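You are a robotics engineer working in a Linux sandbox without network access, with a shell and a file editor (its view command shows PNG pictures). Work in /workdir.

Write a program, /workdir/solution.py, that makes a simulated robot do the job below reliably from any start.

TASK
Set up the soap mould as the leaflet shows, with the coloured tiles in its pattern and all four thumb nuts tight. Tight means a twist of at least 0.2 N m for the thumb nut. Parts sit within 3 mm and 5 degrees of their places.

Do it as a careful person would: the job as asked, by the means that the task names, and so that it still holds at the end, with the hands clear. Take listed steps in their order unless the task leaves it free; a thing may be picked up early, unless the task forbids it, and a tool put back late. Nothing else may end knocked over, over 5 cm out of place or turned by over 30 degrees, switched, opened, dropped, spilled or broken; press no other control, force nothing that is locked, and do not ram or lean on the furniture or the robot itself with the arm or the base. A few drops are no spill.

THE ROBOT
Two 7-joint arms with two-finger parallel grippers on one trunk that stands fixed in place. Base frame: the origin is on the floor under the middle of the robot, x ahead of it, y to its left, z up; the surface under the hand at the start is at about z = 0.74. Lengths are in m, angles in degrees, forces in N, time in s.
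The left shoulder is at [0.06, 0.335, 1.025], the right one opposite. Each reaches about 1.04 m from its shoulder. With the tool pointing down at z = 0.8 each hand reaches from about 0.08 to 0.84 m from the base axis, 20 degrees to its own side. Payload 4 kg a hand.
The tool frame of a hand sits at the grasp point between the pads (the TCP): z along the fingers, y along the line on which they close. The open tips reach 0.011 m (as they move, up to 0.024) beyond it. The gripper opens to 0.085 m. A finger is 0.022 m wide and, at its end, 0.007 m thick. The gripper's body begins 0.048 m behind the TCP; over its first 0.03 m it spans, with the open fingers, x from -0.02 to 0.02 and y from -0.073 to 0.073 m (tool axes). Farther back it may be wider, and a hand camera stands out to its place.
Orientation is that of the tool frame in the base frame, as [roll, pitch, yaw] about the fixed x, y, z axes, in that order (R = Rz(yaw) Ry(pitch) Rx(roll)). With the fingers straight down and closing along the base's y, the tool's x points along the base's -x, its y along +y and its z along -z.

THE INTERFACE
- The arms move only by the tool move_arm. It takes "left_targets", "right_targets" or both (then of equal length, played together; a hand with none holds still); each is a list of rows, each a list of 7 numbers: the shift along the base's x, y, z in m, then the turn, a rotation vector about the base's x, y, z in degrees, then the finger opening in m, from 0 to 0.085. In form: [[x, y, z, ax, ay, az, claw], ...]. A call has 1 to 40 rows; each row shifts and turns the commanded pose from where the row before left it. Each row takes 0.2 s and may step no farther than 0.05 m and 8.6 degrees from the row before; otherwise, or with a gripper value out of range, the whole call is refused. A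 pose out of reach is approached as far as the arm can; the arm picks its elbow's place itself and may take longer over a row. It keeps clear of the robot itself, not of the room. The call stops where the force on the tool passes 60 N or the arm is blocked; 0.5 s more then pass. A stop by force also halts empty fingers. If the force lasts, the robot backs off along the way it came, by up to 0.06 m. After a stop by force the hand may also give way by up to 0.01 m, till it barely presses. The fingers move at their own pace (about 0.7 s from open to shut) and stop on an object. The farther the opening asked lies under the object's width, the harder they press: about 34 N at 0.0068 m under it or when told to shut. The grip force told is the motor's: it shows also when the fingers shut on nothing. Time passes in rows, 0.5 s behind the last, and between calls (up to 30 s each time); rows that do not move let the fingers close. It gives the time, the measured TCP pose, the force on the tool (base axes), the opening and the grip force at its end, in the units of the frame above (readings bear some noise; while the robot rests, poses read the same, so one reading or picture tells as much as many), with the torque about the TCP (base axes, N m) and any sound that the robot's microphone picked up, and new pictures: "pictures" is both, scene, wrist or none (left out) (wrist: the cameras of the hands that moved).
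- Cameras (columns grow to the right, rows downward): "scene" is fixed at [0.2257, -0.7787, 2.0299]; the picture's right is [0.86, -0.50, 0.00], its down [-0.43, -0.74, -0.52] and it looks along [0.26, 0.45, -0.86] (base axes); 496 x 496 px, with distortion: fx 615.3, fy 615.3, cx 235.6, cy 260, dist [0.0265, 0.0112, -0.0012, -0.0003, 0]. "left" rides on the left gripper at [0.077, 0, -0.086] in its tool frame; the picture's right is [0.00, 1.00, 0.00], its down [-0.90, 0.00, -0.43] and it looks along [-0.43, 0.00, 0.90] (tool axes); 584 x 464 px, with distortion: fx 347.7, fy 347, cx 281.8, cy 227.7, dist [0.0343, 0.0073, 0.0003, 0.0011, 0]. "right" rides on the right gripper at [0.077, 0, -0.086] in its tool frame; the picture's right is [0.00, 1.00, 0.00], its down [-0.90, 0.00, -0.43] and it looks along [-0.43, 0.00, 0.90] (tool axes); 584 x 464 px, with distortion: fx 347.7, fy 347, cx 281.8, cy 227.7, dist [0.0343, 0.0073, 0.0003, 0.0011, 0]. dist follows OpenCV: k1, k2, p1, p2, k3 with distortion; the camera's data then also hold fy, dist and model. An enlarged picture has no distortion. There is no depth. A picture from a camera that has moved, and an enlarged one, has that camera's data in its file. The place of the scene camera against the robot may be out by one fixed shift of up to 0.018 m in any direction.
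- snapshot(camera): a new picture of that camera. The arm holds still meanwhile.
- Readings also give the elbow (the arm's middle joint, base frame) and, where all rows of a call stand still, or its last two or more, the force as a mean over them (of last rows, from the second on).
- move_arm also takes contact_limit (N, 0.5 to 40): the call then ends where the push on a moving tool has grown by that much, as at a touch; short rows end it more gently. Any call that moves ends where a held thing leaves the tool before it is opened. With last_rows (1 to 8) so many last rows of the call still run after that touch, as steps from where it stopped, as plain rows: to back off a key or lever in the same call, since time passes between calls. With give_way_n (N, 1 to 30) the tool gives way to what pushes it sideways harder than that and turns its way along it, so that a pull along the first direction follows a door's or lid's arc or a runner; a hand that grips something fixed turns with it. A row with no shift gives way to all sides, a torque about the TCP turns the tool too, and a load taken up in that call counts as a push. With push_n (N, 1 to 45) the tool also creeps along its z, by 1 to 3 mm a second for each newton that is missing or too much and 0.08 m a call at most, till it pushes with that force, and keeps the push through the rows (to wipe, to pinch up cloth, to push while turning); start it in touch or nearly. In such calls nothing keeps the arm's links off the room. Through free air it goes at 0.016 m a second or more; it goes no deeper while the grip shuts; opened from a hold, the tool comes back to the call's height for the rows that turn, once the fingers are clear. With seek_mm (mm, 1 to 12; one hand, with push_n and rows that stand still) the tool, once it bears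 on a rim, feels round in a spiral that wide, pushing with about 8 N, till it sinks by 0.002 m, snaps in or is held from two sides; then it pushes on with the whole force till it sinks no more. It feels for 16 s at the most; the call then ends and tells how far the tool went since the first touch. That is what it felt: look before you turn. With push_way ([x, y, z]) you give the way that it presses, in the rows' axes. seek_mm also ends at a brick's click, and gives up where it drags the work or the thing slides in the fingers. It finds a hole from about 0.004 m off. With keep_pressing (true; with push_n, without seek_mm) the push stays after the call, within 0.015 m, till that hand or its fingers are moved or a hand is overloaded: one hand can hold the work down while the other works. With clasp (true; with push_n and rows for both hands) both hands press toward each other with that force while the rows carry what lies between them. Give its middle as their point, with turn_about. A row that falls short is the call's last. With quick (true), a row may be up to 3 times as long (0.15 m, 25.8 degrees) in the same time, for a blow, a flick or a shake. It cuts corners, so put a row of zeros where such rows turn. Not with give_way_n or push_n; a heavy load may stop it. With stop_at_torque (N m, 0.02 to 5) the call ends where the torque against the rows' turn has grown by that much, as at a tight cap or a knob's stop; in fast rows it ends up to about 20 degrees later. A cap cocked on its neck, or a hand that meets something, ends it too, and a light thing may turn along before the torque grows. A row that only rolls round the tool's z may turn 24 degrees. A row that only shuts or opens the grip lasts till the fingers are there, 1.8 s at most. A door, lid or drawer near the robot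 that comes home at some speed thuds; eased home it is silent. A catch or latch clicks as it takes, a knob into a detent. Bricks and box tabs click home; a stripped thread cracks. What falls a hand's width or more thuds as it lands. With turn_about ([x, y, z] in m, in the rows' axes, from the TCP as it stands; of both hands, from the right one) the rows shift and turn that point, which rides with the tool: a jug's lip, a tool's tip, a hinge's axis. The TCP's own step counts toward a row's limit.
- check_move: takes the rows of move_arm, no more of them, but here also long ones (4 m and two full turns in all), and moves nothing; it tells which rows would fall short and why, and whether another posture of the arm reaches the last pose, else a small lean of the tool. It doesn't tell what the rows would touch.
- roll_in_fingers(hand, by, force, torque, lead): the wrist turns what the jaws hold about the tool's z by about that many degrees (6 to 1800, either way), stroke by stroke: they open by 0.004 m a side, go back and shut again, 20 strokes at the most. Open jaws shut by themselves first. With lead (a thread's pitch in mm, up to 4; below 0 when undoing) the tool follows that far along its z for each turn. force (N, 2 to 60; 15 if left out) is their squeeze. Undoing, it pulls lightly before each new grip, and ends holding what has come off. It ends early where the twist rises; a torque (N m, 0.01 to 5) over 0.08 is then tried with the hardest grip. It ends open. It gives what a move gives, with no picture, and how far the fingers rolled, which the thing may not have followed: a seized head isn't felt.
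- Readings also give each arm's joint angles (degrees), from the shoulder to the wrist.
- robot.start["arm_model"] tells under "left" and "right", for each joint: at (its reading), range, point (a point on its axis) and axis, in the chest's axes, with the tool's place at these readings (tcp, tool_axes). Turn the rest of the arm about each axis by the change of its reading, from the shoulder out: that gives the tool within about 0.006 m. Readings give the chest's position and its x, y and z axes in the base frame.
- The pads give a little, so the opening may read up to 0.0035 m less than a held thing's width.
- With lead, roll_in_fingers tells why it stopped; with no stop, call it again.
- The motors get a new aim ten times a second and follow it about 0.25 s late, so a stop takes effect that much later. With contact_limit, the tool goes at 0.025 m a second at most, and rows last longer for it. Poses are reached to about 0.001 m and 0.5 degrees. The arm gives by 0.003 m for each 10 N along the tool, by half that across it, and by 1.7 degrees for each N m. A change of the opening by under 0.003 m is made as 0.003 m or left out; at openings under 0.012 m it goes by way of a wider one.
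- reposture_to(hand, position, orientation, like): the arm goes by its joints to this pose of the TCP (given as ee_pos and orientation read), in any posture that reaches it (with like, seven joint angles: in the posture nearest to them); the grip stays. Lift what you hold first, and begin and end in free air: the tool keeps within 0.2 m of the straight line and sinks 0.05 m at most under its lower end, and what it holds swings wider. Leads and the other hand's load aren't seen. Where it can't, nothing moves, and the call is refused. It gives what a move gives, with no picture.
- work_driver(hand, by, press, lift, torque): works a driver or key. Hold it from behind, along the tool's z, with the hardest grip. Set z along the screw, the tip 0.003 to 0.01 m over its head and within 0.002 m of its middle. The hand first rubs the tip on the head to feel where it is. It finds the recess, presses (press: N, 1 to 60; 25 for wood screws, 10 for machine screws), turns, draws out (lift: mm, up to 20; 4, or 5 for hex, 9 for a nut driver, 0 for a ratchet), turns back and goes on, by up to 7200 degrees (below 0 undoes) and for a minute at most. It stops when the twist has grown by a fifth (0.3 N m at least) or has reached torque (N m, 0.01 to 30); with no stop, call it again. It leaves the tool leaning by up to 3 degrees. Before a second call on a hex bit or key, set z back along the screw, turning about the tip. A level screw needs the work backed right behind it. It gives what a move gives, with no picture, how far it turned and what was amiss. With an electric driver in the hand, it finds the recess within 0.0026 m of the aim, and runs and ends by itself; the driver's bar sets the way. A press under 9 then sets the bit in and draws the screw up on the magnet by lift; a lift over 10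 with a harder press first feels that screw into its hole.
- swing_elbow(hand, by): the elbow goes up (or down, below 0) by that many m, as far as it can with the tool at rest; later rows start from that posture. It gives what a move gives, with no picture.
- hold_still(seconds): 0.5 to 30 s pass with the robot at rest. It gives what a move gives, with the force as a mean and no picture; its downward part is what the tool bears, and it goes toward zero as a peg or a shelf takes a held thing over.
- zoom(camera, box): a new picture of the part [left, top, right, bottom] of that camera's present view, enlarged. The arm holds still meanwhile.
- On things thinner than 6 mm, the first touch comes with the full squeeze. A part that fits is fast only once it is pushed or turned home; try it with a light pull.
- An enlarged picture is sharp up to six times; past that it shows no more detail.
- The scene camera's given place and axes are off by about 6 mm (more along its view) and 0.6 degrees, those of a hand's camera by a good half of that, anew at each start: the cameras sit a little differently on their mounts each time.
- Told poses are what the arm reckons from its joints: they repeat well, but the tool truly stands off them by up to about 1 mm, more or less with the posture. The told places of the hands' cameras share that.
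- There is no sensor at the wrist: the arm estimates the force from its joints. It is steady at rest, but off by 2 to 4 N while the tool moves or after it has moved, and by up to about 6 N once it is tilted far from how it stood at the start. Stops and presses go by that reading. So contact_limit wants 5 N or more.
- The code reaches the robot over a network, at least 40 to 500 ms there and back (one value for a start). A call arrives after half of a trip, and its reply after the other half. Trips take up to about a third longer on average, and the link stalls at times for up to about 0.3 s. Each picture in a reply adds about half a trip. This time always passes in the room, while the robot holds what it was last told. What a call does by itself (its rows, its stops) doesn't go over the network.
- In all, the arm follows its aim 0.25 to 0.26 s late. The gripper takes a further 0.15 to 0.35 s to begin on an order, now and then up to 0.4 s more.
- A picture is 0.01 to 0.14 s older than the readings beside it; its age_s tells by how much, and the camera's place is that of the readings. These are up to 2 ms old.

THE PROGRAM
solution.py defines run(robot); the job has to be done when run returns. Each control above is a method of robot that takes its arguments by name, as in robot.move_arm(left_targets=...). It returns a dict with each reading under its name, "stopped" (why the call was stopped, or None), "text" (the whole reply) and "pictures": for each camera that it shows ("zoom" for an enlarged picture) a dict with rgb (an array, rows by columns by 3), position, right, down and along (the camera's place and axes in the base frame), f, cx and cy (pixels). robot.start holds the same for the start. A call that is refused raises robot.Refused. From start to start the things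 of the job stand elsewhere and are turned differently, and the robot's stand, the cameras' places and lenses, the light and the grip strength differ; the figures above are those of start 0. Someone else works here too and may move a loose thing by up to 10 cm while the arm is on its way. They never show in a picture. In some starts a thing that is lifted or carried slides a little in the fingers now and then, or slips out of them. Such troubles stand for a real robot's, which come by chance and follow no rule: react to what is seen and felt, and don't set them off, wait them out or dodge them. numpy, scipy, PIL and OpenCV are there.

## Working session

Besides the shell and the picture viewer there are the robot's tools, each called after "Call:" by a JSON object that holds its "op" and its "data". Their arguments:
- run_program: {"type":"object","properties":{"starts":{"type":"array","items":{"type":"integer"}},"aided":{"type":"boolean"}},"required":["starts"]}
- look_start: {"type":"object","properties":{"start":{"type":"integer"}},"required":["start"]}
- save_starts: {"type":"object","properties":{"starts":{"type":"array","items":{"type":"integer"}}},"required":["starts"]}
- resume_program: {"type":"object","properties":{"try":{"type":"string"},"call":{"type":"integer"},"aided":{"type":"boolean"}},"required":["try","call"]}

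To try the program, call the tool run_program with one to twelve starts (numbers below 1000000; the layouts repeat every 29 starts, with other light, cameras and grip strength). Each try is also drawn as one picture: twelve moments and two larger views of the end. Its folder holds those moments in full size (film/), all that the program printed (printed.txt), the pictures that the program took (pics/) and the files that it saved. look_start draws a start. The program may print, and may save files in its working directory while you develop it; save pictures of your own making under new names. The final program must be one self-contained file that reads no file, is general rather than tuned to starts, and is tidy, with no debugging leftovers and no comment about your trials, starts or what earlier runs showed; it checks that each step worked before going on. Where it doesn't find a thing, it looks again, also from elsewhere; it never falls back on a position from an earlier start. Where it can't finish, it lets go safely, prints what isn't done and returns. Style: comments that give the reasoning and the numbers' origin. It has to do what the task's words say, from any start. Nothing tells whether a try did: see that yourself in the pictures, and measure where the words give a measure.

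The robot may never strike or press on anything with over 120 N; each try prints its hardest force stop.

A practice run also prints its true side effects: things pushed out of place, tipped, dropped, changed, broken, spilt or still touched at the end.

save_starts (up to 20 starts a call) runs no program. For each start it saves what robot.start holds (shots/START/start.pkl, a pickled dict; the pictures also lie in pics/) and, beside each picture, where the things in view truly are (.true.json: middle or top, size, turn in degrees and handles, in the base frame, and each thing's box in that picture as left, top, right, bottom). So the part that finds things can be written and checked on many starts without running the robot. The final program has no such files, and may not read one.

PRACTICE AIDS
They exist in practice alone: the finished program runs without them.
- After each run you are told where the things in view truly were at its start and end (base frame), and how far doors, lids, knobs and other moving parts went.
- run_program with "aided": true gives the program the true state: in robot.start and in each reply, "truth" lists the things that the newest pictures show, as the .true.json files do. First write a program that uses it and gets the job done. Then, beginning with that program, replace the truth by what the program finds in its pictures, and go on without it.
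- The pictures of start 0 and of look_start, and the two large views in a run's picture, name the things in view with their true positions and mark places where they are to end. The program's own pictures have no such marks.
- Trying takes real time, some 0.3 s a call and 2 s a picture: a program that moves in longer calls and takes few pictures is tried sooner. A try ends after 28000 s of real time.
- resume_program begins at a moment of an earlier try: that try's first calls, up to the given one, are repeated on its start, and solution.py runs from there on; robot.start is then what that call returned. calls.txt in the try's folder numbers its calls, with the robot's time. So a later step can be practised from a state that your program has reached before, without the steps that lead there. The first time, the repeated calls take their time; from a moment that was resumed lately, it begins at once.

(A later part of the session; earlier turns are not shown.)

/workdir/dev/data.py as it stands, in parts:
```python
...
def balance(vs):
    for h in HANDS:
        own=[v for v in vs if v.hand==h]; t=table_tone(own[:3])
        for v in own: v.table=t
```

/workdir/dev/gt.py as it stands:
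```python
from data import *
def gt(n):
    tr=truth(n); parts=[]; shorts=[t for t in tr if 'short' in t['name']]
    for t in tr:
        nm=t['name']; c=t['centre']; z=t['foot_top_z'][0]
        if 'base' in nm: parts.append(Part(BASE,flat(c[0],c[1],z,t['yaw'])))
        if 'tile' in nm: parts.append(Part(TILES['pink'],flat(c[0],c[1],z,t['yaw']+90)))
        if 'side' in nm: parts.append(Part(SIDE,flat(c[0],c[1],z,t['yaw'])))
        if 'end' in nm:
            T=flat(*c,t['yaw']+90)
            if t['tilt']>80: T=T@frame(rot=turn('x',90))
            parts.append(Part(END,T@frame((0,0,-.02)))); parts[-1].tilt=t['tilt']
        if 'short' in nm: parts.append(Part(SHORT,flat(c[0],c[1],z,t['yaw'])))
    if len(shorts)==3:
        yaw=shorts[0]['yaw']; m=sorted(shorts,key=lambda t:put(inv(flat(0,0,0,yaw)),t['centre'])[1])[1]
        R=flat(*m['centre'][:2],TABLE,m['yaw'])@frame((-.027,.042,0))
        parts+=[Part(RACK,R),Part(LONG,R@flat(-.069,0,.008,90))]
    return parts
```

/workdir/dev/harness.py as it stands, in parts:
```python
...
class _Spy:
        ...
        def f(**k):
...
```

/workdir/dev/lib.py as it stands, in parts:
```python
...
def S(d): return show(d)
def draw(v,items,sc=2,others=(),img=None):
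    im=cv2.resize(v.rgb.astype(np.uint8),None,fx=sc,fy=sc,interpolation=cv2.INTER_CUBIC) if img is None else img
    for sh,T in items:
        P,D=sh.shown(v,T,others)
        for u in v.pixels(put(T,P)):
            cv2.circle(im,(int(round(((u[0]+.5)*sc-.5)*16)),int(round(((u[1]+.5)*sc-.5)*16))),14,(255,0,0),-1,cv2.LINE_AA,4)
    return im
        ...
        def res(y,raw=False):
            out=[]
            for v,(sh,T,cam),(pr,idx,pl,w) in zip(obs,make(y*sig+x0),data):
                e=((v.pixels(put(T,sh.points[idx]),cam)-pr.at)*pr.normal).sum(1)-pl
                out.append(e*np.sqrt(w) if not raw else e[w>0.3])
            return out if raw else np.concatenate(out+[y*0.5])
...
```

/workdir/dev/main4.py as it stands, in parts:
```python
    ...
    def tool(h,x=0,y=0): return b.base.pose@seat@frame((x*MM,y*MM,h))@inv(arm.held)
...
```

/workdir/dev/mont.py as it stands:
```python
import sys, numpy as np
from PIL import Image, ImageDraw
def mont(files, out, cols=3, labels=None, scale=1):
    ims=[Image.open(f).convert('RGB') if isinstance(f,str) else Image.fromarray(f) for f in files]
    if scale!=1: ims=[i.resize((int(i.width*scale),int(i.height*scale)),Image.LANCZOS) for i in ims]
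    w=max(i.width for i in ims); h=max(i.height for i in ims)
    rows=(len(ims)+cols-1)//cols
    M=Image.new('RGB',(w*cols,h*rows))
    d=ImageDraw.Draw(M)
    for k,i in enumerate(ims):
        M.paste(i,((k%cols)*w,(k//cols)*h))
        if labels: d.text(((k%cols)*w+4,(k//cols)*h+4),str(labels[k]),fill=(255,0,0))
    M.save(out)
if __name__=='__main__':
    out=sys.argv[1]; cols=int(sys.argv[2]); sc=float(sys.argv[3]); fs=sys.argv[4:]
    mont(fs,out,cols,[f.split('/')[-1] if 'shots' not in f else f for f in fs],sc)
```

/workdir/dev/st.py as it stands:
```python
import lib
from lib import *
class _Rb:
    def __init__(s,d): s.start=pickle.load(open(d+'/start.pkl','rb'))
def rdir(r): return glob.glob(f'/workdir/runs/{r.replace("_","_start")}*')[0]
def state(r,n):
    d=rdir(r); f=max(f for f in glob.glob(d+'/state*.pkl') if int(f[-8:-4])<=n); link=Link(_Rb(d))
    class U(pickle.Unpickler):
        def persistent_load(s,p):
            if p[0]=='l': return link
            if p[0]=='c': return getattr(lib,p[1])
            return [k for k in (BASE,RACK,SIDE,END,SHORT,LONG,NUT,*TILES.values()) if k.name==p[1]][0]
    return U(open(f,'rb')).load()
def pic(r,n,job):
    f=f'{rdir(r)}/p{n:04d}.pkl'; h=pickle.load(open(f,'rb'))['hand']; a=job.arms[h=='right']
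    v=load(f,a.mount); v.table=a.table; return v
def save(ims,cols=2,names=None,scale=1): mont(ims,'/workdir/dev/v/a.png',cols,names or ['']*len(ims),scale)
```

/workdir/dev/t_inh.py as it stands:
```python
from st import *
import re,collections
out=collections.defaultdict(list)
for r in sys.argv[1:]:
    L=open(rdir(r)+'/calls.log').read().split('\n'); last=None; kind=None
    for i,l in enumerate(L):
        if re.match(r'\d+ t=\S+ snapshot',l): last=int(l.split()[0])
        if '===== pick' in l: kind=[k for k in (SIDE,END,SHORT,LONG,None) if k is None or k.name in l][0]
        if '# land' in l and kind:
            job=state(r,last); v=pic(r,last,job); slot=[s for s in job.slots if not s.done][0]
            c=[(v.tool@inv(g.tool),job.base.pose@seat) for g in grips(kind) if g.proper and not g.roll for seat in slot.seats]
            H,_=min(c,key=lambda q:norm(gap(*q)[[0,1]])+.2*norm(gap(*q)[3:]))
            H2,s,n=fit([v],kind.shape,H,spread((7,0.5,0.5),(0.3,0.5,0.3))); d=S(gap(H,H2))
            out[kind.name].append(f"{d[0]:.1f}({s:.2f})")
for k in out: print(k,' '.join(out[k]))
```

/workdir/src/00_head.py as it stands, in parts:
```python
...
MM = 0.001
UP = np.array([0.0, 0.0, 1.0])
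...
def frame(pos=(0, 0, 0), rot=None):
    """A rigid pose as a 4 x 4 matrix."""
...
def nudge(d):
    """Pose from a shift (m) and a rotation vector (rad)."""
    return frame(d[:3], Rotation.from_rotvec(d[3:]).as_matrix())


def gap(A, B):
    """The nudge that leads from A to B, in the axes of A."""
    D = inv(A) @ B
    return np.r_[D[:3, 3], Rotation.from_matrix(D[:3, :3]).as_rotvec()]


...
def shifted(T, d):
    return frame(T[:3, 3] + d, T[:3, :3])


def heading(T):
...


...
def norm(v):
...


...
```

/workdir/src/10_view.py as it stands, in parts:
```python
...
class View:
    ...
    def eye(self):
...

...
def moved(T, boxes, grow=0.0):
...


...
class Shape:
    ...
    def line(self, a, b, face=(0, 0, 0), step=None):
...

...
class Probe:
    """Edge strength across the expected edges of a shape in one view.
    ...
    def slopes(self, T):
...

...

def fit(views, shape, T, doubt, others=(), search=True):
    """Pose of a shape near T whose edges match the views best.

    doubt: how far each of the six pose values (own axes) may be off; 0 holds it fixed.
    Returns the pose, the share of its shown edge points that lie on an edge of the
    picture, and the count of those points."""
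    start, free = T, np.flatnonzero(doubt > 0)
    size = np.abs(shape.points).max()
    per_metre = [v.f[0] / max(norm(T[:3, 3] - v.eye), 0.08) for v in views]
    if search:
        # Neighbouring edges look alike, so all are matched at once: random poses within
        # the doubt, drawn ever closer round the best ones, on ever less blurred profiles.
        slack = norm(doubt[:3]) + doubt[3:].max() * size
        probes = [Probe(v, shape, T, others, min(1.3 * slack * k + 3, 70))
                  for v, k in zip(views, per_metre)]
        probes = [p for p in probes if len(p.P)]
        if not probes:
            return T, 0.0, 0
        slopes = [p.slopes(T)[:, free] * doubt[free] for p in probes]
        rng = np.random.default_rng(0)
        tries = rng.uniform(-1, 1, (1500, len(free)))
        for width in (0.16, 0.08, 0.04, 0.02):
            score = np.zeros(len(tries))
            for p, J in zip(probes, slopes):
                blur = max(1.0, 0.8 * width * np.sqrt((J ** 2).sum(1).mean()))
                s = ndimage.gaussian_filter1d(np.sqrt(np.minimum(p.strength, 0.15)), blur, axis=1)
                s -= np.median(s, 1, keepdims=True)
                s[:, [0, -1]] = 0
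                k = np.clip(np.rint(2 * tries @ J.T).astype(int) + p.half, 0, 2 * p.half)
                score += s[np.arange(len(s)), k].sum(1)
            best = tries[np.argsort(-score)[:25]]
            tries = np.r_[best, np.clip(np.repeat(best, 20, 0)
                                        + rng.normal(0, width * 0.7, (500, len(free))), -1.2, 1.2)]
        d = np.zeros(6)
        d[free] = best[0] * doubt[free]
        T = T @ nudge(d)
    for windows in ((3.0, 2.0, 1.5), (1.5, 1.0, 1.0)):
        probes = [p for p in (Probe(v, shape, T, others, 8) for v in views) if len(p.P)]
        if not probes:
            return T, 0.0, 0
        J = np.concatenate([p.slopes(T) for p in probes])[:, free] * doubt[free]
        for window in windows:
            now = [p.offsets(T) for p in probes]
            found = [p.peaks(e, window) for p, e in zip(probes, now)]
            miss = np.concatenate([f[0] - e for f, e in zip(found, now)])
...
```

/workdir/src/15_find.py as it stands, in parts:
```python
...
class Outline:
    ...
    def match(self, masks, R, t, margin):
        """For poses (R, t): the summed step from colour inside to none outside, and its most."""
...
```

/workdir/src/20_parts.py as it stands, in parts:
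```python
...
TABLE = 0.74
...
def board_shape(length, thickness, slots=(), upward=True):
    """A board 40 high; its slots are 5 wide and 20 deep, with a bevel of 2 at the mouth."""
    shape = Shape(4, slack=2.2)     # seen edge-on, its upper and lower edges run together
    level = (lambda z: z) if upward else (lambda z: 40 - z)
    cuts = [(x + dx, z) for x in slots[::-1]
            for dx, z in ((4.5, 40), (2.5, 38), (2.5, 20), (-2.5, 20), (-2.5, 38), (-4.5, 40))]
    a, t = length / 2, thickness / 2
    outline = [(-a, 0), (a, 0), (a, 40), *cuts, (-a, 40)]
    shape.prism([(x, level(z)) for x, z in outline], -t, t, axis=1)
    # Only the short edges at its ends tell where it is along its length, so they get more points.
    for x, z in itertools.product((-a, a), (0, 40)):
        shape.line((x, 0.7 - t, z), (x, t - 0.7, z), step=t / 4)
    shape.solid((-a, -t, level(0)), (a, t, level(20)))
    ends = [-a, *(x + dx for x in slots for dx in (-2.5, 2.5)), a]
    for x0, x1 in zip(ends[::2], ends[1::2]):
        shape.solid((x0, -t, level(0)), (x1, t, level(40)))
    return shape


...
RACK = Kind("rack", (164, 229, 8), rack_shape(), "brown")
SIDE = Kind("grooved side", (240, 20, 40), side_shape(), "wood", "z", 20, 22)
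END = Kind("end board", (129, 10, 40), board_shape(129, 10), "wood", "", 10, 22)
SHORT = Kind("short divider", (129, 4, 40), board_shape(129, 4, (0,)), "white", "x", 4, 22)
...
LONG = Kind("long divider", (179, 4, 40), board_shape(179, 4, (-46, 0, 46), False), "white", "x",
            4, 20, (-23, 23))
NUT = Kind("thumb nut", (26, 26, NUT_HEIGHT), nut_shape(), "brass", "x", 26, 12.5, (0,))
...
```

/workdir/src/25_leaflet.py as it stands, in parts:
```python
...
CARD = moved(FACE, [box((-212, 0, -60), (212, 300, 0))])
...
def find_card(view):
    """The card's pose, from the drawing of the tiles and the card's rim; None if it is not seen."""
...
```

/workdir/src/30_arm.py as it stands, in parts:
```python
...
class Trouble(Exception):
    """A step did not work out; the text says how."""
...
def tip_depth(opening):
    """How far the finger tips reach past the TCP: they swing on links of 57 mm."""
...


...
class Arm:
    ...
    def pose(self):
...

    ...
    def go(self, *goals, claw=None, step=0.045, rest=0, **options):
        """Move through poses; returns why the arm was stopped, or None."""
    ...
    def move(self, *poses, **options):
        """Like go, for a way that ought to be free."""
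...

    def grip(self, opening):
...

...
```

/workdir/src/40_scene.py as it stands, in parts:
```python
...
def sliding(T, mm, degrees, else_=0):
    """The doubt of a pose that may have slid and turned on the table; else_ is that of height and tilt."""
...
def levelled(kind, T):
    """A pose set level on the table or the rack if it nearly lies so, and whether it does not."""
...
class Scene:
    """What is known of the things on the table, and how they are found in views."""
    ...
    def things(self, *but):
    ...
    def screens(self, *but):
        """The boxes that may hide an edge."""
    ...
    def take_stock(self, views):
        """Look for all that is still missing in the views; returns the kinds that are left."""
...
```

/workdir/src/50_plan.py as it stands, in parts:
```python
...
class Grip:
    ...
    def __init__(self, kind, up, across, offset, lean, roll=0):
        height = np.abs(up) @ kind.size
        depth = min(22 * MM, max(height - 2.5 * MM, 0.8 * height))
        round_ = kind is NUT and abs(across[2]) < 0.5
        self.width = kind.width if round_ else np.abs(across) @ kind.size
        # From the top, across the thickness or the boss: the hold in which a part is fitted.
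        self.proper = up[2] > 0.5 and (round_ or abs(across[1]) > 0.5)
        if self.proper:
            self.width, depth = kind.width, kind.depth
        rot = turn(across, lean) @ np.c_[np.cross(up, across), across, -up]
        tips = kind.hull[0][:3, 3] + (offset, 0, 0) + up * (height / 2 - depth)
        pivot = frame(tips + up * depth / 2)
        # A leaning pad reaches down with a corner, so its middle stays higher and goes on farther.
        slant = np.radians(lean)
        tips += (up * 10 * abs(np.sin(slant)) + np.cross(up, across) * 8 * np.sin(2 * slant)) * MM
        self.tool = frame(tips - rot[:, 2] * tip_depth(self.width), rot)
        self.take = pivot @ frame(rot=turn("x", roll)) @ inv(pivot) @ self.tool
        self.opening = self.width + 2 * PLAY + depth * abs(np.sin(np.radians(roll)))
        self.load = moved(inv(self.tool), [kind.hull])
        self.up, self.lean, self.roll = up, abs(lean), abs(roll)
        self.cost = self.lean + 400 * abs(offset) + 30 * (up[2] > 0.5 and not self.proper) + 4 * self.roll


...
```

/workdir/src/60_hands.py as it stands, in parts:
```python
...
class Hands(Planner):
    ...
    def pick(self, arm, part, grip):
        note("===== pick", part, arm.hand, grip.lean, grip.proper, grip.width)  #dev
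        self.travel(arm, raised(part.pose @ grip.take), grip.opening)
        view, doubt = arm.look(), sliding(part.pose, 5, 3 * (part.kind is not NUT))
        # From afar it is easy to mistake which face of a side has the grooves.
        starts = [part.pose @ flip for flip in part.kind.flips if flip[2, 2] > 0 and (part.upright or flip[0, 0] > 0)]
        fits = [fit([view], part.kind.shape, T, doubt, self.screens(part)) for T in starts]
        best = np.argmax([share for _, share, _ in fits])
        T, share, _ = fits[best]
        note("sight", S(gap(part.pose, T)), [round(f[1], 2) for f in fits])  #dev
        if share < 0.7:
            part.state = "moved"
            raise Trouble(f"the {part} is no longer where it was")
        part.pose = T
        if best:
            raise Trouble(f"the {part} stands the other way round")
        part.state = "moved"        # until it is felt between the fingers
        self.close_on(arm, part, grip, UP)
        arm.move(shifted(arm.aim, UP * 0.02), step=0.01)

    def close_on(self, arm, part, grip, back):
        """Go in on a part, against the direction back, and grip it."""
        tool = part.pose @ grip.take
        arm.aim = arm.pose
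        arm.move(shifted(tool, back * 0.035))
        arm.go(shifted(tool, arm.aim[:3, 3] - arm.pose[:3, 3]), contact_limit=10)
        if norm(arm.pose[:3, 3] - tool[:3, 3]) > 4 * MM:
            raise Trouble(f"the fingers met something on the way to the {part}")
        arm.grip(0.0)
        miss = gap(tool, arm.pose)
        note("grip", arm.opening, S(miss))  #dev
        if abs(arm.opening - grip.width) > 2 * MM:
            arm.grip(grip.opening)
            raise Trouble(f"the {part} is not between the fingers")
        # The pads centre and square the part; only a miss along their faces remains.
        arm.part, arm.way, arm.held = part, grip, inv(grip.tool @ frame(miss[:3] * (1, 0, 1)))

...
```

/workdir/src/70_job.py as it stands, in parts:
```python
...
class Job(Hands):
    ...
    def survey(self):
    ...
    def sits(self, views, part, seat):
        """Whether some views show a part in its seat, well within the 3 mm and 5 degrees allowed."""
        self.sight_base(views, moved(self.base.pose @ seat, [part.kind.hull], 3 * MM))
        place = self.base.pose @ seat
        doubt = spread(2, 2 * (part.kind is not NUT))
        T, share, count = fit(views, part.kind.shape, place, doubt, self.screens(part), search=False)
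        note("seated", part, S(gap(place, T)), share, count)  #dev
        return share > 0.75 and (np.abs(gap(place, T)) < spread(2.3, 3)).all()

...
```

View /workdir/dev/v/a.png

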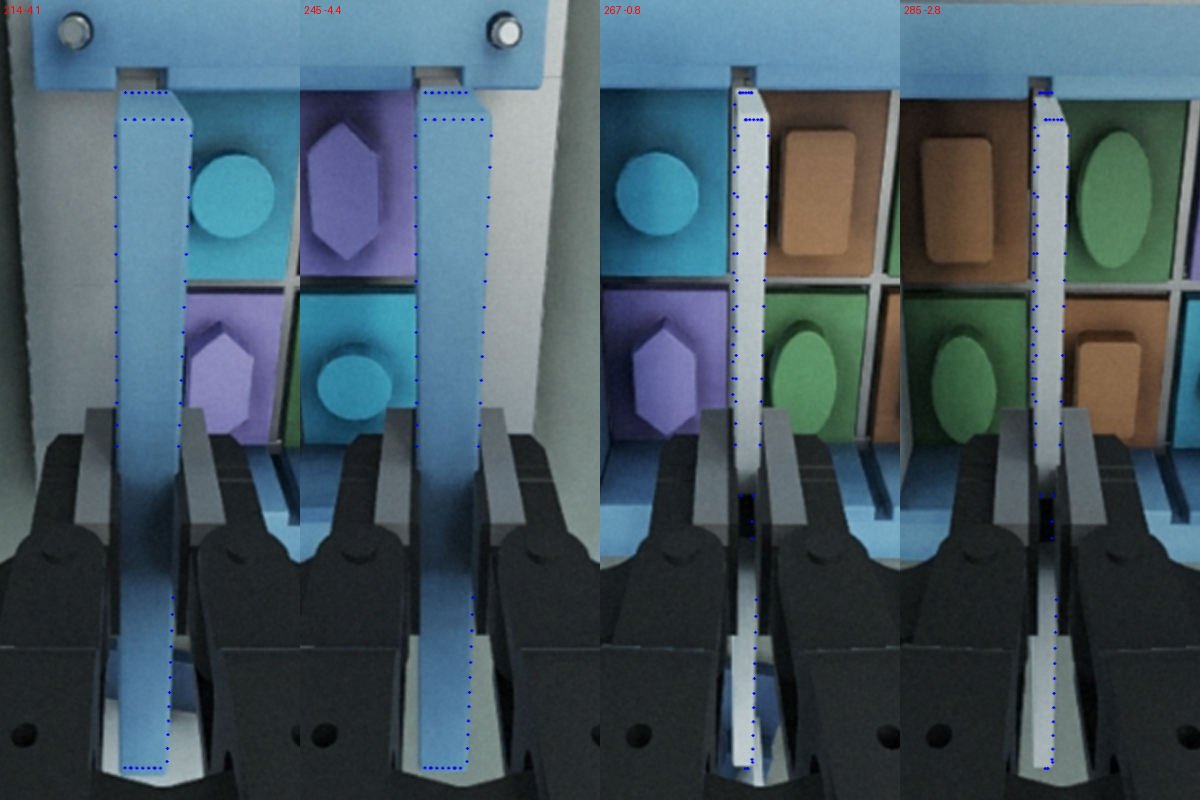

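```bash
cd /workdir; python - <<'E'
def sub(f,a,b,c=1):
    s=open(f).read(); assert s.count(a)>=1,(f,a); open(f,'w').write(s.replace(a,b,c))
sub('src/20_parts.py','''    # Only the short edges at its ends tell where it is along its length, so they get more points.
    for x, z in itertools.product((-a, a), (0, 40)):
        shape.line((x, 0.7 - t, z), (x, t - 0.7, z), step=t / 4)
''','''    # Only its ends tell where it is along its length, so their outline gets more points.
    for x, z in itertools.product((-a, a), (0, 40)):
        shape.line((x, 0.7 - t, z), (x, t - 0.7, z), (-x * z, 0, 0), t / 4)
''')
E
cd dev; python t_inh.py 021_53 021_54 021_55 021_58 021_71 021_73
cat > t_sight.py <<'E'
from st import *
import re,collections
for r in sys.argv[1:]:
    L=open(rdir(r)+'/calls.log').read().split('\n'); last=None; kind=None; out=[]
    for i,l in enumerate(L):
        if re.match(r'\d+ t=\S+ snapshot',l): last=int(l.split()[0])
        if '===== pick' in l: kind=[k for k in (END,SHORT,LONG,None) if k is None or k.name in l and 'True' in l][0]
        if '# sight' in l and kind:
            job=state(r,last); v=pic(r,last,job)
            p=min((p for p in job.parts if p.kind is kind and p.seat is None),key=lambda p:norm((p.middle-v.tool[:3,3])[:2]))
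            T=p.pose; res=[]
            if kind is END: T=levelled(END,frame((*T[:2,3],TABLE),T[:3,:3]))[0]
            for k,d in enumerate([(0,0),(3,3),(-3,-3),(3,-3),(-3,3)]):
                A=T@frame((d[0]*MM,d[1]*MM,0))
                for _ in range(2): A,s,n=fit([v],kind.shape,A,sliding(p.pose,5,3),job.screens(p))
                res.append(S(gap(T,A))[0])
            out.append(f"{kind.name[0]}{res[0]:.1f}±{np.ptp(res):.1f}({s:.2f})")
    print(r,*out)
E
python t_sight.py 021_53 021_54 021_55 021_58 021_71 021_73
```

```text
grooved side 0.8(0.88) 0.3(0.91) -0.3(0.96) 0.3(0.97) -0.2(0.94) 0.3(0.94) -0.1(0.89) -0.4(0.84) 0.4(0.99) -0.2(0.92) 0.3(0.85) -2.3(0.60)
end board 4.2(0.94) 3.5(0.91) -0.9(0.97) 0.4(1.00) -4.1(0.96) -0.7(1.00) 5.2(0.99) 5.7(0.97) -0.6(1.00) -1.3(0.98) 0.0(1.00) -0.1(1.00)
short divider -0.8(0.97) 0.6(0.93) 5.6(1.00) -6.4(0.92) -0.1(0.92) -0.0(0.96) -0.1(1.00) -0.3(1.00) -5.4(1.00) -4.7(1.00) 4.1(0.96) 0.6(0.98) -0.3(1.00) -0.3(1.00) 5.5(0.86) 5.2(0.94) -6.0(0.85) -1.0(1.00) 0.2(1.00) -4.6(0.87)
long divider -1.4(0.99) 3.1(1.00) 1.2(0.99) 9.0(0.93) 0.0(1.00) 4.6(0.90)
021_53 e-1.3±0.0(0.86) e-0.2±0.0(0.98) s0.4±0.1(1.00) s1.2±10.8(0.97) s0.2±7.7(1.00) l2.9±0.1(1.00)
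021_54 e0.0±0.5(1.00) e-1.4±0.0(1.00) s-0.2±0.0(1.00) s-0.4±0.0(1.00) s-0.9±0.0(1.00) l-0.3±0.0(1.00)
021_55 e-5.4±0.0(0.91) e-5.5±0.0(0.94) s-0.6±0.1(1.00) s-0.7±3.4(0.94) s-0.4±0.1(1.00) l-1.1±0.0(1.00)
021_58 e-0.5±0.0(0.89) e-1.8±0.0(1.00) e-1.8±0.0(1.00) e-1.6±0.0(1.00) e-1.5±0.0(1.00) s0.3±3.2(1.00) s0.2±0.1(1.00) s0.2±0.0(1.00) l-0.5±7.6(0.97)
021_71 e3.8±0.0(0.90) e-0.7±0.0(0.98) s0.1±0.0(1.00) s0.1±0.0(1.00) s0.5±0.0(1.00) l0.4±0.0(1.00)
021_73 e0.4±0.0(0.99) s-0.8±0.0(0.97) s-0.5±0.1(0.97) s-0.6±0.1(1.00) l-1.6±0.1(0.96)
```

```bash
cd /workdir; python - <<'E'
def sub(f,a,b,c=1):
    s=open(f).read(); assert s.count(a)>=1,(f,a); open(f,'w').write(s.replace(a,b,c))
sub('src/10_view.py','''            tries = np.r_[best, np.clip(np.repeat(best, 20, 0)
                                        + rng.normal(0, width * 0.7, (500, len(free))), -1.2, 1.2)]
''','''            near = np.repeat(best, 20, 0) + rng.normal(0, width * 0.7, (500, len(free)))
            # Long edges outweigh short ones, so each value is also tried alone over its whole range.
            alone = [np.where(axis, value, best[0]) for axis in np.eye(len(free)) for value in np.linspace(-1, 1, 33)]
            tries = np.r_[best, np.clip(near, -1.2, 1.2), alone]
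''')
E
cd dev; python t_sight.py 021_53 021_54 021_55 021_58 021_71 021_73; sed -i 's/for _ in range(2): A/for _ in range(1): A/' t_sight.py;  python t_sight.py 021_53 021_54 021_55 021_58 021_71 021_73; python t_inh.py 021_53 021_54 021_55 021_58 021_71 021_73
```

```text
021_53 e-1.4±0.1(0.86) e-0.2±0.0(0.98) s0.4±0.1(1.00) s1.2±10.6(0.96) s0.2±7.7(1.00) l2.9±0.0(1.00)
021_54 e0.0±0.5(1.00) e-1.4±0.0(1.00) s-0.3±0.0(1.00) s-0.4±0.0(1.00) s-0.9±0.0(1.00) l-0.3±0.0(1.00)
021_55 e-5.4±0.0(0.91) e-5.5±0.0(0.94) s-0.6±0.1(1.00) s-0.7±3.4(0.93) s-0.4±0.1(1.00) l-1.1±0.0(1.00)
021_58 e-0.5±0.0(0.89) e-1.8±0.0(1.00) e-1.8±0.0(1.00) e-1.5±0.1(1.00) e-1.5±0.0(1.00) s0.3±3.2(1.00) s0.3±3.2(1.00) s0.2±0.0(1.00) l-0.5±7.6(0.97)
021_71 e3.8±0.0(0.90) e-0.7±0.0(0.98) s0.1±0.0(1.00) s0.1±0.0(1.00) s0.5±0.1(1.00) l0.4±0.0(1.00)
021_73 e0.4±0.0(1.00) s-0.8±0.0(0.98) s-0.5±0.1(0.97) s-0.6±0.1(1.00) l-1.7±0.1(0.96)
021_53 e-1.4±0.2(0.87) e-0.2±0.0(0.98) s0.4±8.6(0.89) s1.2±10.8(0.97) s-5.1±5.7(1.00) l2.8±0.1(1.00)
021_54 e0.0±0.6(1.00) e-1.4±0.0(1.00) s-0.3±5.9(0.89) s-0.4±10.7(0.93) s-0.9±9.6(0.98) l-0.3±0.0(1.00)
021_55 e-1.5±4.1(0.91) e-5.4±3.0(0.94) s-0.6±8.7(0.98) s-0.6±12.9(0.87) s-0.4±5.2(0.94) l-1.1±0.1(1.00)
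021_58 e-0.4±1.0(1.00) e-1.9±0.1(1.00) e-1.8±0.1(1.00) e-1.5±0.0(1.00) e-1.5±0.0(1.00) s0.3±7.0(1.00) s0.3±6.5(1.00) s0.2±4.2(0.95) l-0.4±7.4(0.97)
021_71 e3.7±4.6(0.90) e-0.7±2.6(0.98) s0.1±0.0(1.00) s0.1±4.3(1.00) s0.5±2.7(1.00) l0.4±0.3(1.00)
021_73 e0.4±0.2(1.00) s-0.8±8.3(0.82) s-0.5±8.9(0.91) s-0.7±4.8(0.93) l-1.6±4.8(0.96)
grooved side 0.8(0.88) 0.3(0.88) -0.3(0.96) 0.3(0.97) -0.2(0.94) 0.2(0.95) 0.4(0.86) -0.5(0.85) 0.4(0.99) -0.2(0.92) 0.4(0.84) -2.3(0.68)
end board 4.3(0.93) -1.1(0.98) -0.9(0.97) 0.4(1.00) -4.1(0.96) -0.7(1.00) 5.2(0.99) 5.7(0.97) -0.6(1.00) -1.3(0.98) 0.0(1.00) -0.1(1.00)
short divider -0.8(0.97) 0.6(0.93) 5.7(1.00) -6.4(0.92) -0.0(0.95) -0.1(0.98) -0.1(1.00) -0.3(1.00) -5.4(1.00) -4.7(1.00) 4.1(0.96) 0.6(0.98) -4.5(0.87) -0.3(1.00) 5.5(0.90) 5.2(0.94) -6.0(0.85) -1.0(1.00) 0.2(1.00) -4.6(0.87)
long divider -1.4(0.99) 3.1(1.00) 1.2(0.97) 9.0(0.93) 0.1(1.00) 4.6(0.90)
```

```bash
cd /workdir; python - <<'E'
s=open('src/10_view.py').read()
i=s.index('def fit(views')
new='''def search(views, shape, T, doubt, others):
    """The rough pose of a shape within the doubt round T.

    Neighbouring edges look alike, so all are matched at once: random poses are drawn
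    ever closer round the best ones, and rated on ever less blurred profiles."""
    span = norm(doubt[:3]) + doubt[3:].max() * np.abs(shape.points).max()
    rng = np.random.default_rng(0)
    tries, best = rng.uniform(-1, 1, (1500, 6)), np.zeros((1, 6))
    # A short edge lies on its profiles only once the long ones are matched: hence two passes.
    for widths in ((0.16, 0.08), (0.08, 0.04, 0.02)):
        centre, there = best[0], T @ nudge(best[0] * doubt)
        probes = [Probe(v, shape, there, others, min(1.3 * span * v.f[0] / max(norm(T[:3, 3] - v.eye), 0.08) + 3, 70))
                  for v in views]
        probes = [(p, p.slopes(there) * doubt) for p in probes if len(p.P)]
        for width in widths:
            score = np.zeros(len(tries))
            for p, J in probes:
                blur = max(1.0, 0.8 * width * np.sqrt((J ** 2).sum(1).mean()))
                s = ndimage.gaussian_filter1d(np.sqrt(np.minimum(p.strength, 0.15)), blur, axis=1)
                s -= np.median(s, 1, keepdims=True)
                s[:, [0, -1]] = 0
                k = np.clip(np.rint(2 * (tries - centre) @ J.T).astype(int) + p.half, 0, 2 * p.half)
                score += s[np.arange(len(s)), k].sum(1)
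            best = tries[np.argsort(-score)[:25]]
            near = np.repeat(best, 20, 0) + rng.normal(0, width * 0.7, (500, 6))
            alone = [np.where(axis, value, best[0]) for axis in np.eye(6)[doubt > 0] for value in np.linspace(-1, 1, 33)]
            tries = np.r_[best, np.clip(near, -1.2, 1.2), alone]
    return T @ nudge(best[0] * doubt)


def fit(views, shape, T, doubt, others=(), wide=True):
    """Pose of a shape near T whose edges match the views best.

    doubt: how far each of the six pose values (own axes) may be off; 0 holds it fixed.
    wide: search all of that range first. Returns the pose, the share of its shown edge
    points that lie on an edge of the picture, and the count of those points."""
    start, free = T, np.flatnonzero(doubt > 0)
    if wide:
        T = search(views, shape, T, doubt, others)
'''
j=s.index('    for windows in ((3.0')
s=s[:i]+new+s[j:]
s=s.replace('''        if not probes:
            return T, 0.0, 0
        J =''','''        if not probes:
            return start, 0.0, 0
        J =''')
open('src/10_view.py','w').write(s)
E
grep -l "search=" src/*.py dev/*.py; sed -i 's/search=False/wide=False/' src/*.py dev/t_*.py
cd dev; time python t_sight.py 021_53 021_54 021_55 021_58 021_71 021_73; python t_inh.py 021_53 021_54 021_55 021_58 021_71 021_73
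```

```text
src/30_arm.py
src/70_job.py
dev/main2.py
dev/old60.py
dev/t_base.py
dev/t_fing2.py
dev/t_geo.py
dev/t_rack.py
dev/t_seat.py
dev/t_tile.py
021_53 e-1.3±0.2(0.87) e-0.2±0.0(0.98) s0.4±0.1(1.00) s1.1±8.3(0.96) s0.2±5.7(1.00) l2.9±0.1(1.00)
021_54 e0.0±0.4(1.00) e-1.4±0.0(1.00) s-0.3±0.0(1.00) s-0.4±0.0(1.00) s-0.9±0.0(1.00) l-0.3±0.0(1.00)
021_55 e-5.4±4.0(0.91) e-5.5±3.0(0.94) s-0.6±0.1(1.00) s-0.7±0.1(1.00) s-0.4±0.1(1.00) l-1.1±0.1(1.00)
021_58 e-0.5±0.0(0.89) e-1.8±0.1(1.00) e-1.8±0.1(1.00) e-1.6±0.1(1.00) e-1.5±0.1(1.00) s0.3±0.0(1.00) s0.3±0.1(1.00) s0.2±0.0(1.00) l-0.4±0.1(1.00)
021_71 e3.7±4.6(0.90) e-0.7±0.0(0.98) s0.1±0.0(1.00) s0.1±0.0(1.00) s0.5±0.1(1.00) l0.4±0.0(1.00)
021_73 e0.3±0.2(1.00) s-0.8±0.0(0.98) s-0.5±0.0(0.97) s-0.6±0.0(1.00) l-1.6±0.1(0.97)
grooved side 0.7(0.88) 0.4(0.88) -0.3(0.96) 0.3(0.97) -0.3(0.94) 0.2(0.95) 0.4(0.86) -0.5(0.84) 0.4(0.99) -0.2(0.92) 0.4(0.84) -2.3(0.69)
end board 4.3(0.94) -1.0(0.98) -0.9(0.97) 0.4(1.00) -4.1(0.96) -0.7(1.00) 5.2(0.99) 5.7(0.97) -0.6(0.98) -1.3(0.98) 0.0(1.00) -0.0(1.00)
short divider -0.8(0.97) 0.6(0.93) 5.7(1.00) -6.4(0.92) -0.1(0.93) -0.0(0.98) -0.1(1.00) -0.3(0.98) -5.4(1.00) -4.7(1.00) 4.1(0.96) 0.6(0.98) -0.3(1.00) -0.3(1.00) 5.5(0.93) 5.2(0.94) -6.0(0.85) -1.0(1.00) 0.3(1.00) -4.6(0.86)
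long divider -1.4(0.99) 3.1(1.00) 1.2(0.99) 9.0(0.92) 0.0(1.00) 4.6(0.90)
real	0m6.469s
user	0m12.711s
sys	0m0.052s
```

```bash
cd /workdir; python - <<'E'
def sub(f,a,b,c=1):
    s=open(f).read(); assert s.count(a)>=1,(f,a); open(f,'w').write(s.replace(a,b,c))
sub('src/60_hands.py','sliding(part.pose, 5, 3 * (part.kind is not NUT))','sliding(part.pose, 7, 3 * (part.kind is not NUT))')
sub('src/60_hands.py','''        arm.move(shifted(tool, back * 0.035))
        arm.go(shifted(tool, arm.aim[:3, 3] - arm.pose[:3, 3]), contact_limit=10)
        if norm(arm.pose[:3, 3] - tool[:3, 3]) > 4 * MM:
            raise Trouble(f"the fingers met something on the way to the {part}")
''','''        arm.move(shifted(tool, back * 0.035), rest=2)
        arm.go(shifted(tool, arm.aim[:3, 3] - arm.pose[:3, 3]), contact_limit=10)
        if norm(arm.pose[:3, 3] - tool[:3, 3]) > 5 * MM:
            raise Trouble(f"the fingers met something on the way to the {part}")
        if grip.height < 6 * MM:
            # So little stands proud that the tips must scrape the table; they swing down as they close.
            arm.go(shifted(arm.aim, -UP * 0.006), step=0.0015, contact_limit=7)
            arm.aim = arm.pose
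            arm.move(shifted(arm.aim, UP * (tip_depth(grip.width) - tip_depth(grip.opening))), rest=1)
''')
sub('src/50_plan.py','''        height = np.abs(up) @ kind.size
''','''        self.height = height = np.abs(up) @ kind.size
''')
E
cat dev/t_scene.py; cat dev/ov.py | head -20; cat dev/data.py
```

```text
import lib
from gt import *
import time
log=[]
lib.note=lambda *a: log.append(a)
for n in map(int,sys.argv[1:]):
    vs,M,d=survey(n); balance(vs); G=gt(n); s=Scene(); t=time.time(); log.clear()
    s.card=moved(find_card(vs[6]),CARD); vs=vs[:6]
    left=s.take_stock(vs); s.map_ground(vs); o=[]
    for p in s.things():
        q=[q for q in G if q.kind is p.kind or q.kind.tile and p.kind.tile]
        e=min([norm(p.middle-x.middle) for x in q]+[9])*1e3
        if 3<e<9000: o.append(f'{p}:err{e:.0f}')
        if levelled(p.kind,p.pose)[1]: o.append(f'{p}:free z{(p.middle[2]-TABLE)*1e3:.0f} {p.pose[2,:3].round(2)}')
    f=[(a[2]+a[3],a[1],round(a[2],2),round(a[3],2)) for a in log if a[0]=='  found']
    r=[a[1] for a in log if a[0]=='  rack']
    print(n,f'{time.time()-t:.0f}s',[k.name for k in left],sorted(f)[0][1:],f[0][2:],[(min(x),round(sum(x),1)) for x in r[0]],*o); pickle.dump(([(p.kind.name,p.pose) for p in s.things()],s.card,s.ground),open(f'cache/s{n}.pkl','wb'))
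from gt import *
KN={k.name:k for k in KIT+[BASE,RACK]}
def scene(n):
    P,card,ground=pickle.load(open(f'/workdir/dev/cache/s{n}.pkl','rb')); s=Scene(); s.card,s.ground=card,ground
    for k,T in P:
        p=Part(KN[k],T)
        if k=='base': s.base=p
        elif k=='rack': s.rack=p
        else: s.parts.append(p)
    return s
if __name__=='__main__':
    ims=[]
    for a in sys.argv[1:]:
        n,i=map(int,a.split(':')); vs,M,d=survey(n); s=scene(n); im=None
        for p in s.things():
            if p.kind in (END,NUT): im=draw(vs[i],[(p.kind.shape,p.pose)],2,s.screens(p),im)
        ims.append(im[:760])
    mont(ims,'v/a.png',3,sys.argv[1:],.55)
from lib import *
import json
def truth(k): return json.load(open(f'/workdir/shots/{k%29}/pics/000_scene.true.json'))['things']
def survey(n):
    d=(glob.glob(f'/workdir/runs/008_start{n}')+glob.glob(f'/workdir/runs/019_start{n}')+glob.glob(f'/workdir/runs/02*_start{n}'))[0]
    fs=sorted(glob.glob(d+'/p*.pkl'))[:7]; cache=f'/workdir/dev/cache/m{n}.pkl'
    if not os.path.exists(cache):
        os.makedirs('/workdir/dev/cache',exist_ok=True); vs=[load(f) for f in fs]
        pickle.dump({h:calib([v for v in vs if v.hand==h][:3])[0] for h in HANDS},open(cache,'wb'))
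    M=pickle.load(open(cache,'rb'))
    vs=[load(f,M[pickle.load(open(f,'rb'))['hand']]) for f in fs]
    return vs,M,d
def balance(vs):
    for h in HANDS:
        own=[v for v in vs if v.hand==h]; t=table_tone(own[:3])
        for v in own: v.table=t
```

```bash
cd /workdir/dev; export OMP_NUM_THREADS=1 OPENBLAS_NUM_THREADS=1; (python t_scene.py $(seq 29 40) > v/s1.txt 2>&1 &) ; time python t_scene.py $(seq 41 52) > v/s2.txt 2>&1; sleep 15; cat v/s1.txt v/s2.txt | cut -c1-220
```

```text
29 6s [] ('thumb nut', np.float64(0.77), 1.0) (np.float64(0.86), 0.95) [(0.95, 3.9), (0.78, 3.3)]
30 6s [] ('grooved side', np.float64(0.71), 0.96) (np.float64(0.9), 0.99) [(0.42, 2.3), (0.97, 3.9)]
31 6s [] ('rack', np.float64(0.68), 0.91) (np.float64(0.75), 0.96) [(0.9, 3.8), (0.3, 2.1)] green tile:err3
32 6s [] ('grooved side', np.float64(0.62), 0.99) (np.float64(0.9), 0.91) [(0.53, 2.6), (0.98, 3.9)] end board:err9
33 6s [] ('thumb nut', np.float64(0.7), 1.0) (np.float64(0.83), 0.99) [(0.93, 3.9), (0.59, 2.8)] end board:free z26 [-0.1  -0.04  0.99]
34 6s [] ('grooved side', np.float64(0.69), 0.98) (np.float64(0.92), 0.96) [(0.89, 3.7), (0.55, 2.7)]
35 6s [] ('pink tile', np.float64(0.8), 0.86) (np.float64(0.8), 0.88) [(0.97, 3.9), (0.51, 2.8)] end board:err10
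36 6s [] ('end board', np.float64(0.71), 0.99) (np.float64(0.92), 0.94) [(0.38, 2.1), (0.9, 3.8)]
37 7s [] ('rack', np.float64(0.61), 0.92) (np.float64(0.9), 0.97) [(0.97, 3.9), (0.56, 2.6)] end board:err4 end board:free z24 [-0.01 -0.03  1.  ]
38 7s [] ('grooved side', np.float64(0.66), 0.95) (np.float64(0.88), 0.99) [(0.9, 3.8), (0.37, 2.2)]
39 6s [] ('rack', np.float64(0.75), 0.86) (np.float64(0.88), 0.99) [(0.98, 3.9), (0.53, 2.5)] end board:err4 end board:free z27 [-0.1   0.09  0.99]
40 6s [] ('grooved side', np.float64(0.71), 0.96) (np.float64(0.8), 0.96) [(0.95, 3.9), (0.48, 2.3)] end board:free z26 [-0.11 -0.03  0.99]
41 6s [] ('thumb nut', np.float64(0.48), 1.0) (np.float64(0.92), 0.99) [(0.61, 2.8), (0.98, 4.0)]
42 6s ['end board'] ('end board', 0, 0) (np.float64(0.82), 0.98) [(0.68, 2.8), (0.87, 3.8)]
43 6s [] ('yellow tile', np.float64(0.84), 0.91) (np.float64(0.92), 0.96) [(0.98, 4.0), (0.44, 2.6)] end board:free z25 [-0.08 -0.1   0.99]
44 6s [] ('grooved side', np.float64(0.77), 0.95) (np.float64(0.88), 0.91) [(0.95, 3.9), (0.43, 2.3)] end board:err3 end board:free z17 [-0.06 -0.01  1.  ]
45 6s [] ('grooved side', np.float64(0.73), 0.96) (np.float64(0.89), 0.99) [(0.7, 3.1), (0.95, 3.8)]
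46 6s [] ('grooved side', np.float64(0.64), 0.95) (np.float64(0.74), 0.97) [(0.9, 3.8), (0.55, 2.9)]
47 6s [] ('rack', np.float64(0.75), 0.95) (np.float64(0.91), 1.0) [(0.96, 3.9), (0.62, 2.8)]
48 6s [] ('rack', np.float64(0.76), 0.91) (np.float64(0.9), 1.0) [(0.98, 3.9), (0.72, 3.0)]
49 6s [] ('grooved side', np.float64(0.62), 0.95) (np.float64(0.89), 0.97) [(0.95, 3.9), (0.59, 2.8)] end board:err9
50 6s [] ('rack', np.float64(0.69), 0.91) (np.float64(0.88), 0.98) [(0.97, 3.9), (0.28, 2.1)]
51 6s [] ('rack', np.float64(0.69), 0.95) (np.float64(0.81), 0.98) [(0.43, 2.3), (0.96, 3.9)] end board:free z23 [-0.07  0.01  1.  ]
52 6s [] ('thumb nut', np.float64(0.74), 1.0) (np.float64(0.79), 0.99) [(0.48, 2.7), (0.97, 3.9)]
real	1m15.284s
user	1m14.215s
sys	0m0.339s
```

```bash
cd /workdir/dev; export OMP_NUM_THREADS=1; cat > t_42.py <<'E'
import lib
from gt import *
lib.note=lambda *a: print(*a) if 'end' in str(a) or 'side' in str(a) else None
n=42
vs,M,d=survey(n); balance(vs); G=gt(n); s=Scene()
s.card=moved(find_card(vs[6]),CARD); vs=vs[:6]
left=s.take_stock(vs)
for q in G:
    if q.kind in (END,SIDE): print(q,q.middle,heading(q.pose),q.pose[2,:3])
ims=[]
for v in vs[:3]:
    im=None
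    for p in s.things():
        if p.kind in (END,SIDE,RACK): im=draw(v,[(p.kind.shape,p.pose)],2,s.screens(p),im)
    ims.append(im[:760])
mont(ims,'v/a.png',2,['']*3,.7)
E
python t_42.py; cat ../src/15_find.py
```

```text
    flips grooved side [0.98, 0.69]
  found grooved side 0.8034944351443251 0.98068669527897 [0.47658786 0.27499332 0.74      ]
    flips grooved side [0.76, 0.97]
  found grooved side 0.5831362281412199 0.9707317073170731 [0.54836831 0.31730236 0.74      ]
    flips end board [0.99]
  found end board 0.7699559235757393 0.9919678714859438 [0.74865074 0.34857614 0.748     ]
  found end board 0 0 True
grooved side [0.477 0.274 0.76 ] -94.0 [0. 0. 1.]
grooved side [0.549 0.316 0.76 ] 99.0 [0. 0. 1.]
end board [0.787 0.449 0.765] -114.99999999999997 [0. 0. 1.]
end board [0.75  0.347 0.768] -18.0 [0. 0. 1.]


# --------------------------------------------------------- finding by colour

# Hue, its half width (degrees) and least saturation of each material. They are counted from
# the table's tone, which takes out the cast of the camera and of the light.
TINTS = {"pink": (17, 22, 0.17), "yellow": (-77, 14, 0.3), "green": (-136, 25, 0.2),
         "blue": (125, 25, 0.2), "wood": (-51, 12, 0.16), "brown": (-27, 15, 0.15),
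         "brass": (-72, 20, 0.22)}


def tinted(tone, tint):
    """From 1 where a tone surely is of a material to -1 where it surely is not."""
    red, blue, bright = np.moveaxis(tone, -1, 0)
    saturation = np.hypot(red, blue)
    if tint in TINTS:
        hue, width, least = TINTS[tint]
        off = np.abs(wrap(np.degrees(np.arctan2(blue, red)) - hue))
        if tint == "brass":
            least = np.interp(bright, (0.3, 0.6), (least, 0.08))      # it pales where it glares
        sure = np.minimum((width - off) / 3, (saturation - least) / 0.03)
    else:
        # Grey and white things are less green than the table, and mostly brighter.
        sure = (0.8 * red + 0.5 * blue + 0.03 * np.clip(bright, -0.2, 1) - 0.032) / 0.012
        if tint == "white":
            sure = np.minimum(sure, np.minimum((0.17 - saturation) / 0.03, (bright + 0.45) / 0.1))
        else:
            sure = np.maximum(sure, np.maximum((saturation - 0.1) / 0.03, (-0.9 - bright) / 0.1))
    return np.clip(sure, -1, 1).astype(np.float32)


class Outline:
    """Probes on the edges of a convex prism (mm), to tell how well it covers a patch of colour."""

    def __init__(self, corners, low, high):
        corners = np.c_[corners, np.zeros(len(corners))]
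        walls = unit(np.cross(np.roll(corners, -1, 0) - corners, UP))
        probes = []
        for a, b, wall, before in zip(corners, np.roll(corners, -1, 0), walls, np.roll(walls, 1, 0)):
            n = int(np.clip(norm(b - a) / 15, 1, 4))
            for k, (z, lid) in itertools.product(range(n), ((low, -UP), (high, UP))):
                probes.append((a + (b - a) * (k + 0.5) / n + z * UP, wall, lid))
            probes.append((a + (low + high) / 2 * UP, wall, before))
        points, self.one, self.other = np.array(probes).transpose(1, 0, 2)
        self.points = points * MM
        self.middle = np.array([0, 0, low + high]) / 2 * MM
        self.half = np.abs(self.points - self.middle).max(0)

    def match(self, masks, R, t, margin):
        """For poses (R, t): the summed step from colour inside to none outside, and its most."""
        out = unit(self.one + self.other) * margin
        inner = self.points - np.clip(out, -0.8 * self.half, 0.8 * self.half)
        world = np.r_[inner, self.points + out] @ R.transpose(0, 2, 1) + t[:, None]
        total, most = np.zeros((2, len(t)))
        for view, mask in masks:
            eye = np.einsum("ni,nij->nj", view.eye - t, R)
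            # The edges between a face that is turned to the camera and one that is not.
            rim = np.not_equal(*[eye @ n.T > (self.points * n).sum(1) for n in (self.one, self.other)])
            inside, outside = np.split(sample(mask, view.pixels(world)), 2, 1)
            total += ((inside - outside) * rim).sum(1)
            most += ((np.abs(inside) + np.abs(outside)) * rim).sum(1)
        return total, most


def climb(score, poses, steps, rng):
    """Improve each row of poses by random trials with shrinking steps."""
    for shrink in 0.72 ** np.arange(10):
        trials = poses[:, None] + rng.normal(0, shrink, (len(poses), 40, len(steps))) * steps
        trials[:, 0] = poses
        best = score(trials.reshape(-1, len(steps))).reshape(len(poses), -1).argmax(1)
        poses = trials[np.arange(len(poses)), best]
    return poses


def distinct(poses, scores, count, apart):
    """Indices of the best poses whose places lie apart from one another."""
    kept = []
    while len(kept) < count and scores.max() > -np.inf:
        kept.append(scores.argmax())
        scores = np.where(np.hypot(*(poses[:, :2] - poses[kept[-1], :2]).T) < apart, -np.inf, scores)
    return kept


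def propose(masks, outline, rest, allowed, lift=0.0, tilt=0.0):
    """Likely poses of a thing in masks (view, image), as (pose, goodness, summed match).

    rest: how it is turned as it lies; allowed(points): where it may be;
    lift, tilt: how far (m, degrees) it may be off lying flat on the table."""
    rng = np.random.default_rng(0)
    height = TABLE + np.abs(rest[2]) @ outline.half
    seeds = np.concatenate([view.on_level(np.argwhere(mask > 0.5)[::3, ::-1], height + lift / 2)
                            for view, mask in masks])
    seeds = seeds[allowed(seeds)]
    if not len(seeds):
        return []
    masks = [(view, mask) for view, mask in masks if view.inside(view.pixels(seeds[::7])).any()]
    bounds = np.array([(0, -tilt, -tilt), (lift, tilt, tilt)])

    def frames(poses):
        # A pose is x, y, heading, lift and two tilts; a tilt raises the thing by itself.
        up, roll, pitch = np.clip(poses[:, 3:], *bounds).T
        R = Rotation.from_euler("xyz", np.c_[roll, pitch, poses[:, 2]], degrees=True).as_matrix() @ rest
        middle = np.c_[poses[:, :2], TABLE + np.abs(R[:, 2]) @ outline.half + up]
        return R, middle - R @ outline.middle

    def scorer(margin):
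        soft = [(view, cv2.GaussianBlur(mask, (0, 0), 0.5 * margin * view.f[0] / (view.eye[2] - TABLE)))
                for view, mask in masks]
        return lambda poses: outline.match(soft, *frames(poses), margin)[0]

    size = outline.half.max()
    n = int(np.clip(len(seeds), 1000, 5000))
    poses = np.c_[seeds[rng.integers(len(seeds), size=n), :2], rng.uniform(0, 180, n),
                  rng.uniform(*bounds, (n, 3)) * (1, 0.5, 0.5)]
    coarse, fine = scorer(3 * MM + size / 20), scorer(2.5 * MM)
    poses = poses[distinct(poses, coarse(poses), 14, 0.018)]
    steps = np.r_[size / 6, size / 6, 10, bounds[1] / 4]
    poses = climb(coarse, poses, steps, rng)
    poses = climb(fine, poses[distinct(poses, coarse(poses), 7, 0.012)], steps / 4, rng)
    R, t = frames(poses)
    total, most = outline.match(masks, R, t, 2.5 * MM)
    # A thing that shows with only a few probes must not pass for a good match.
    return [(frame(t[k], R[k]), total[k] / (most[k] + 6), total[k]) for k in distinct(poses, total, 7, 0.012)]
```

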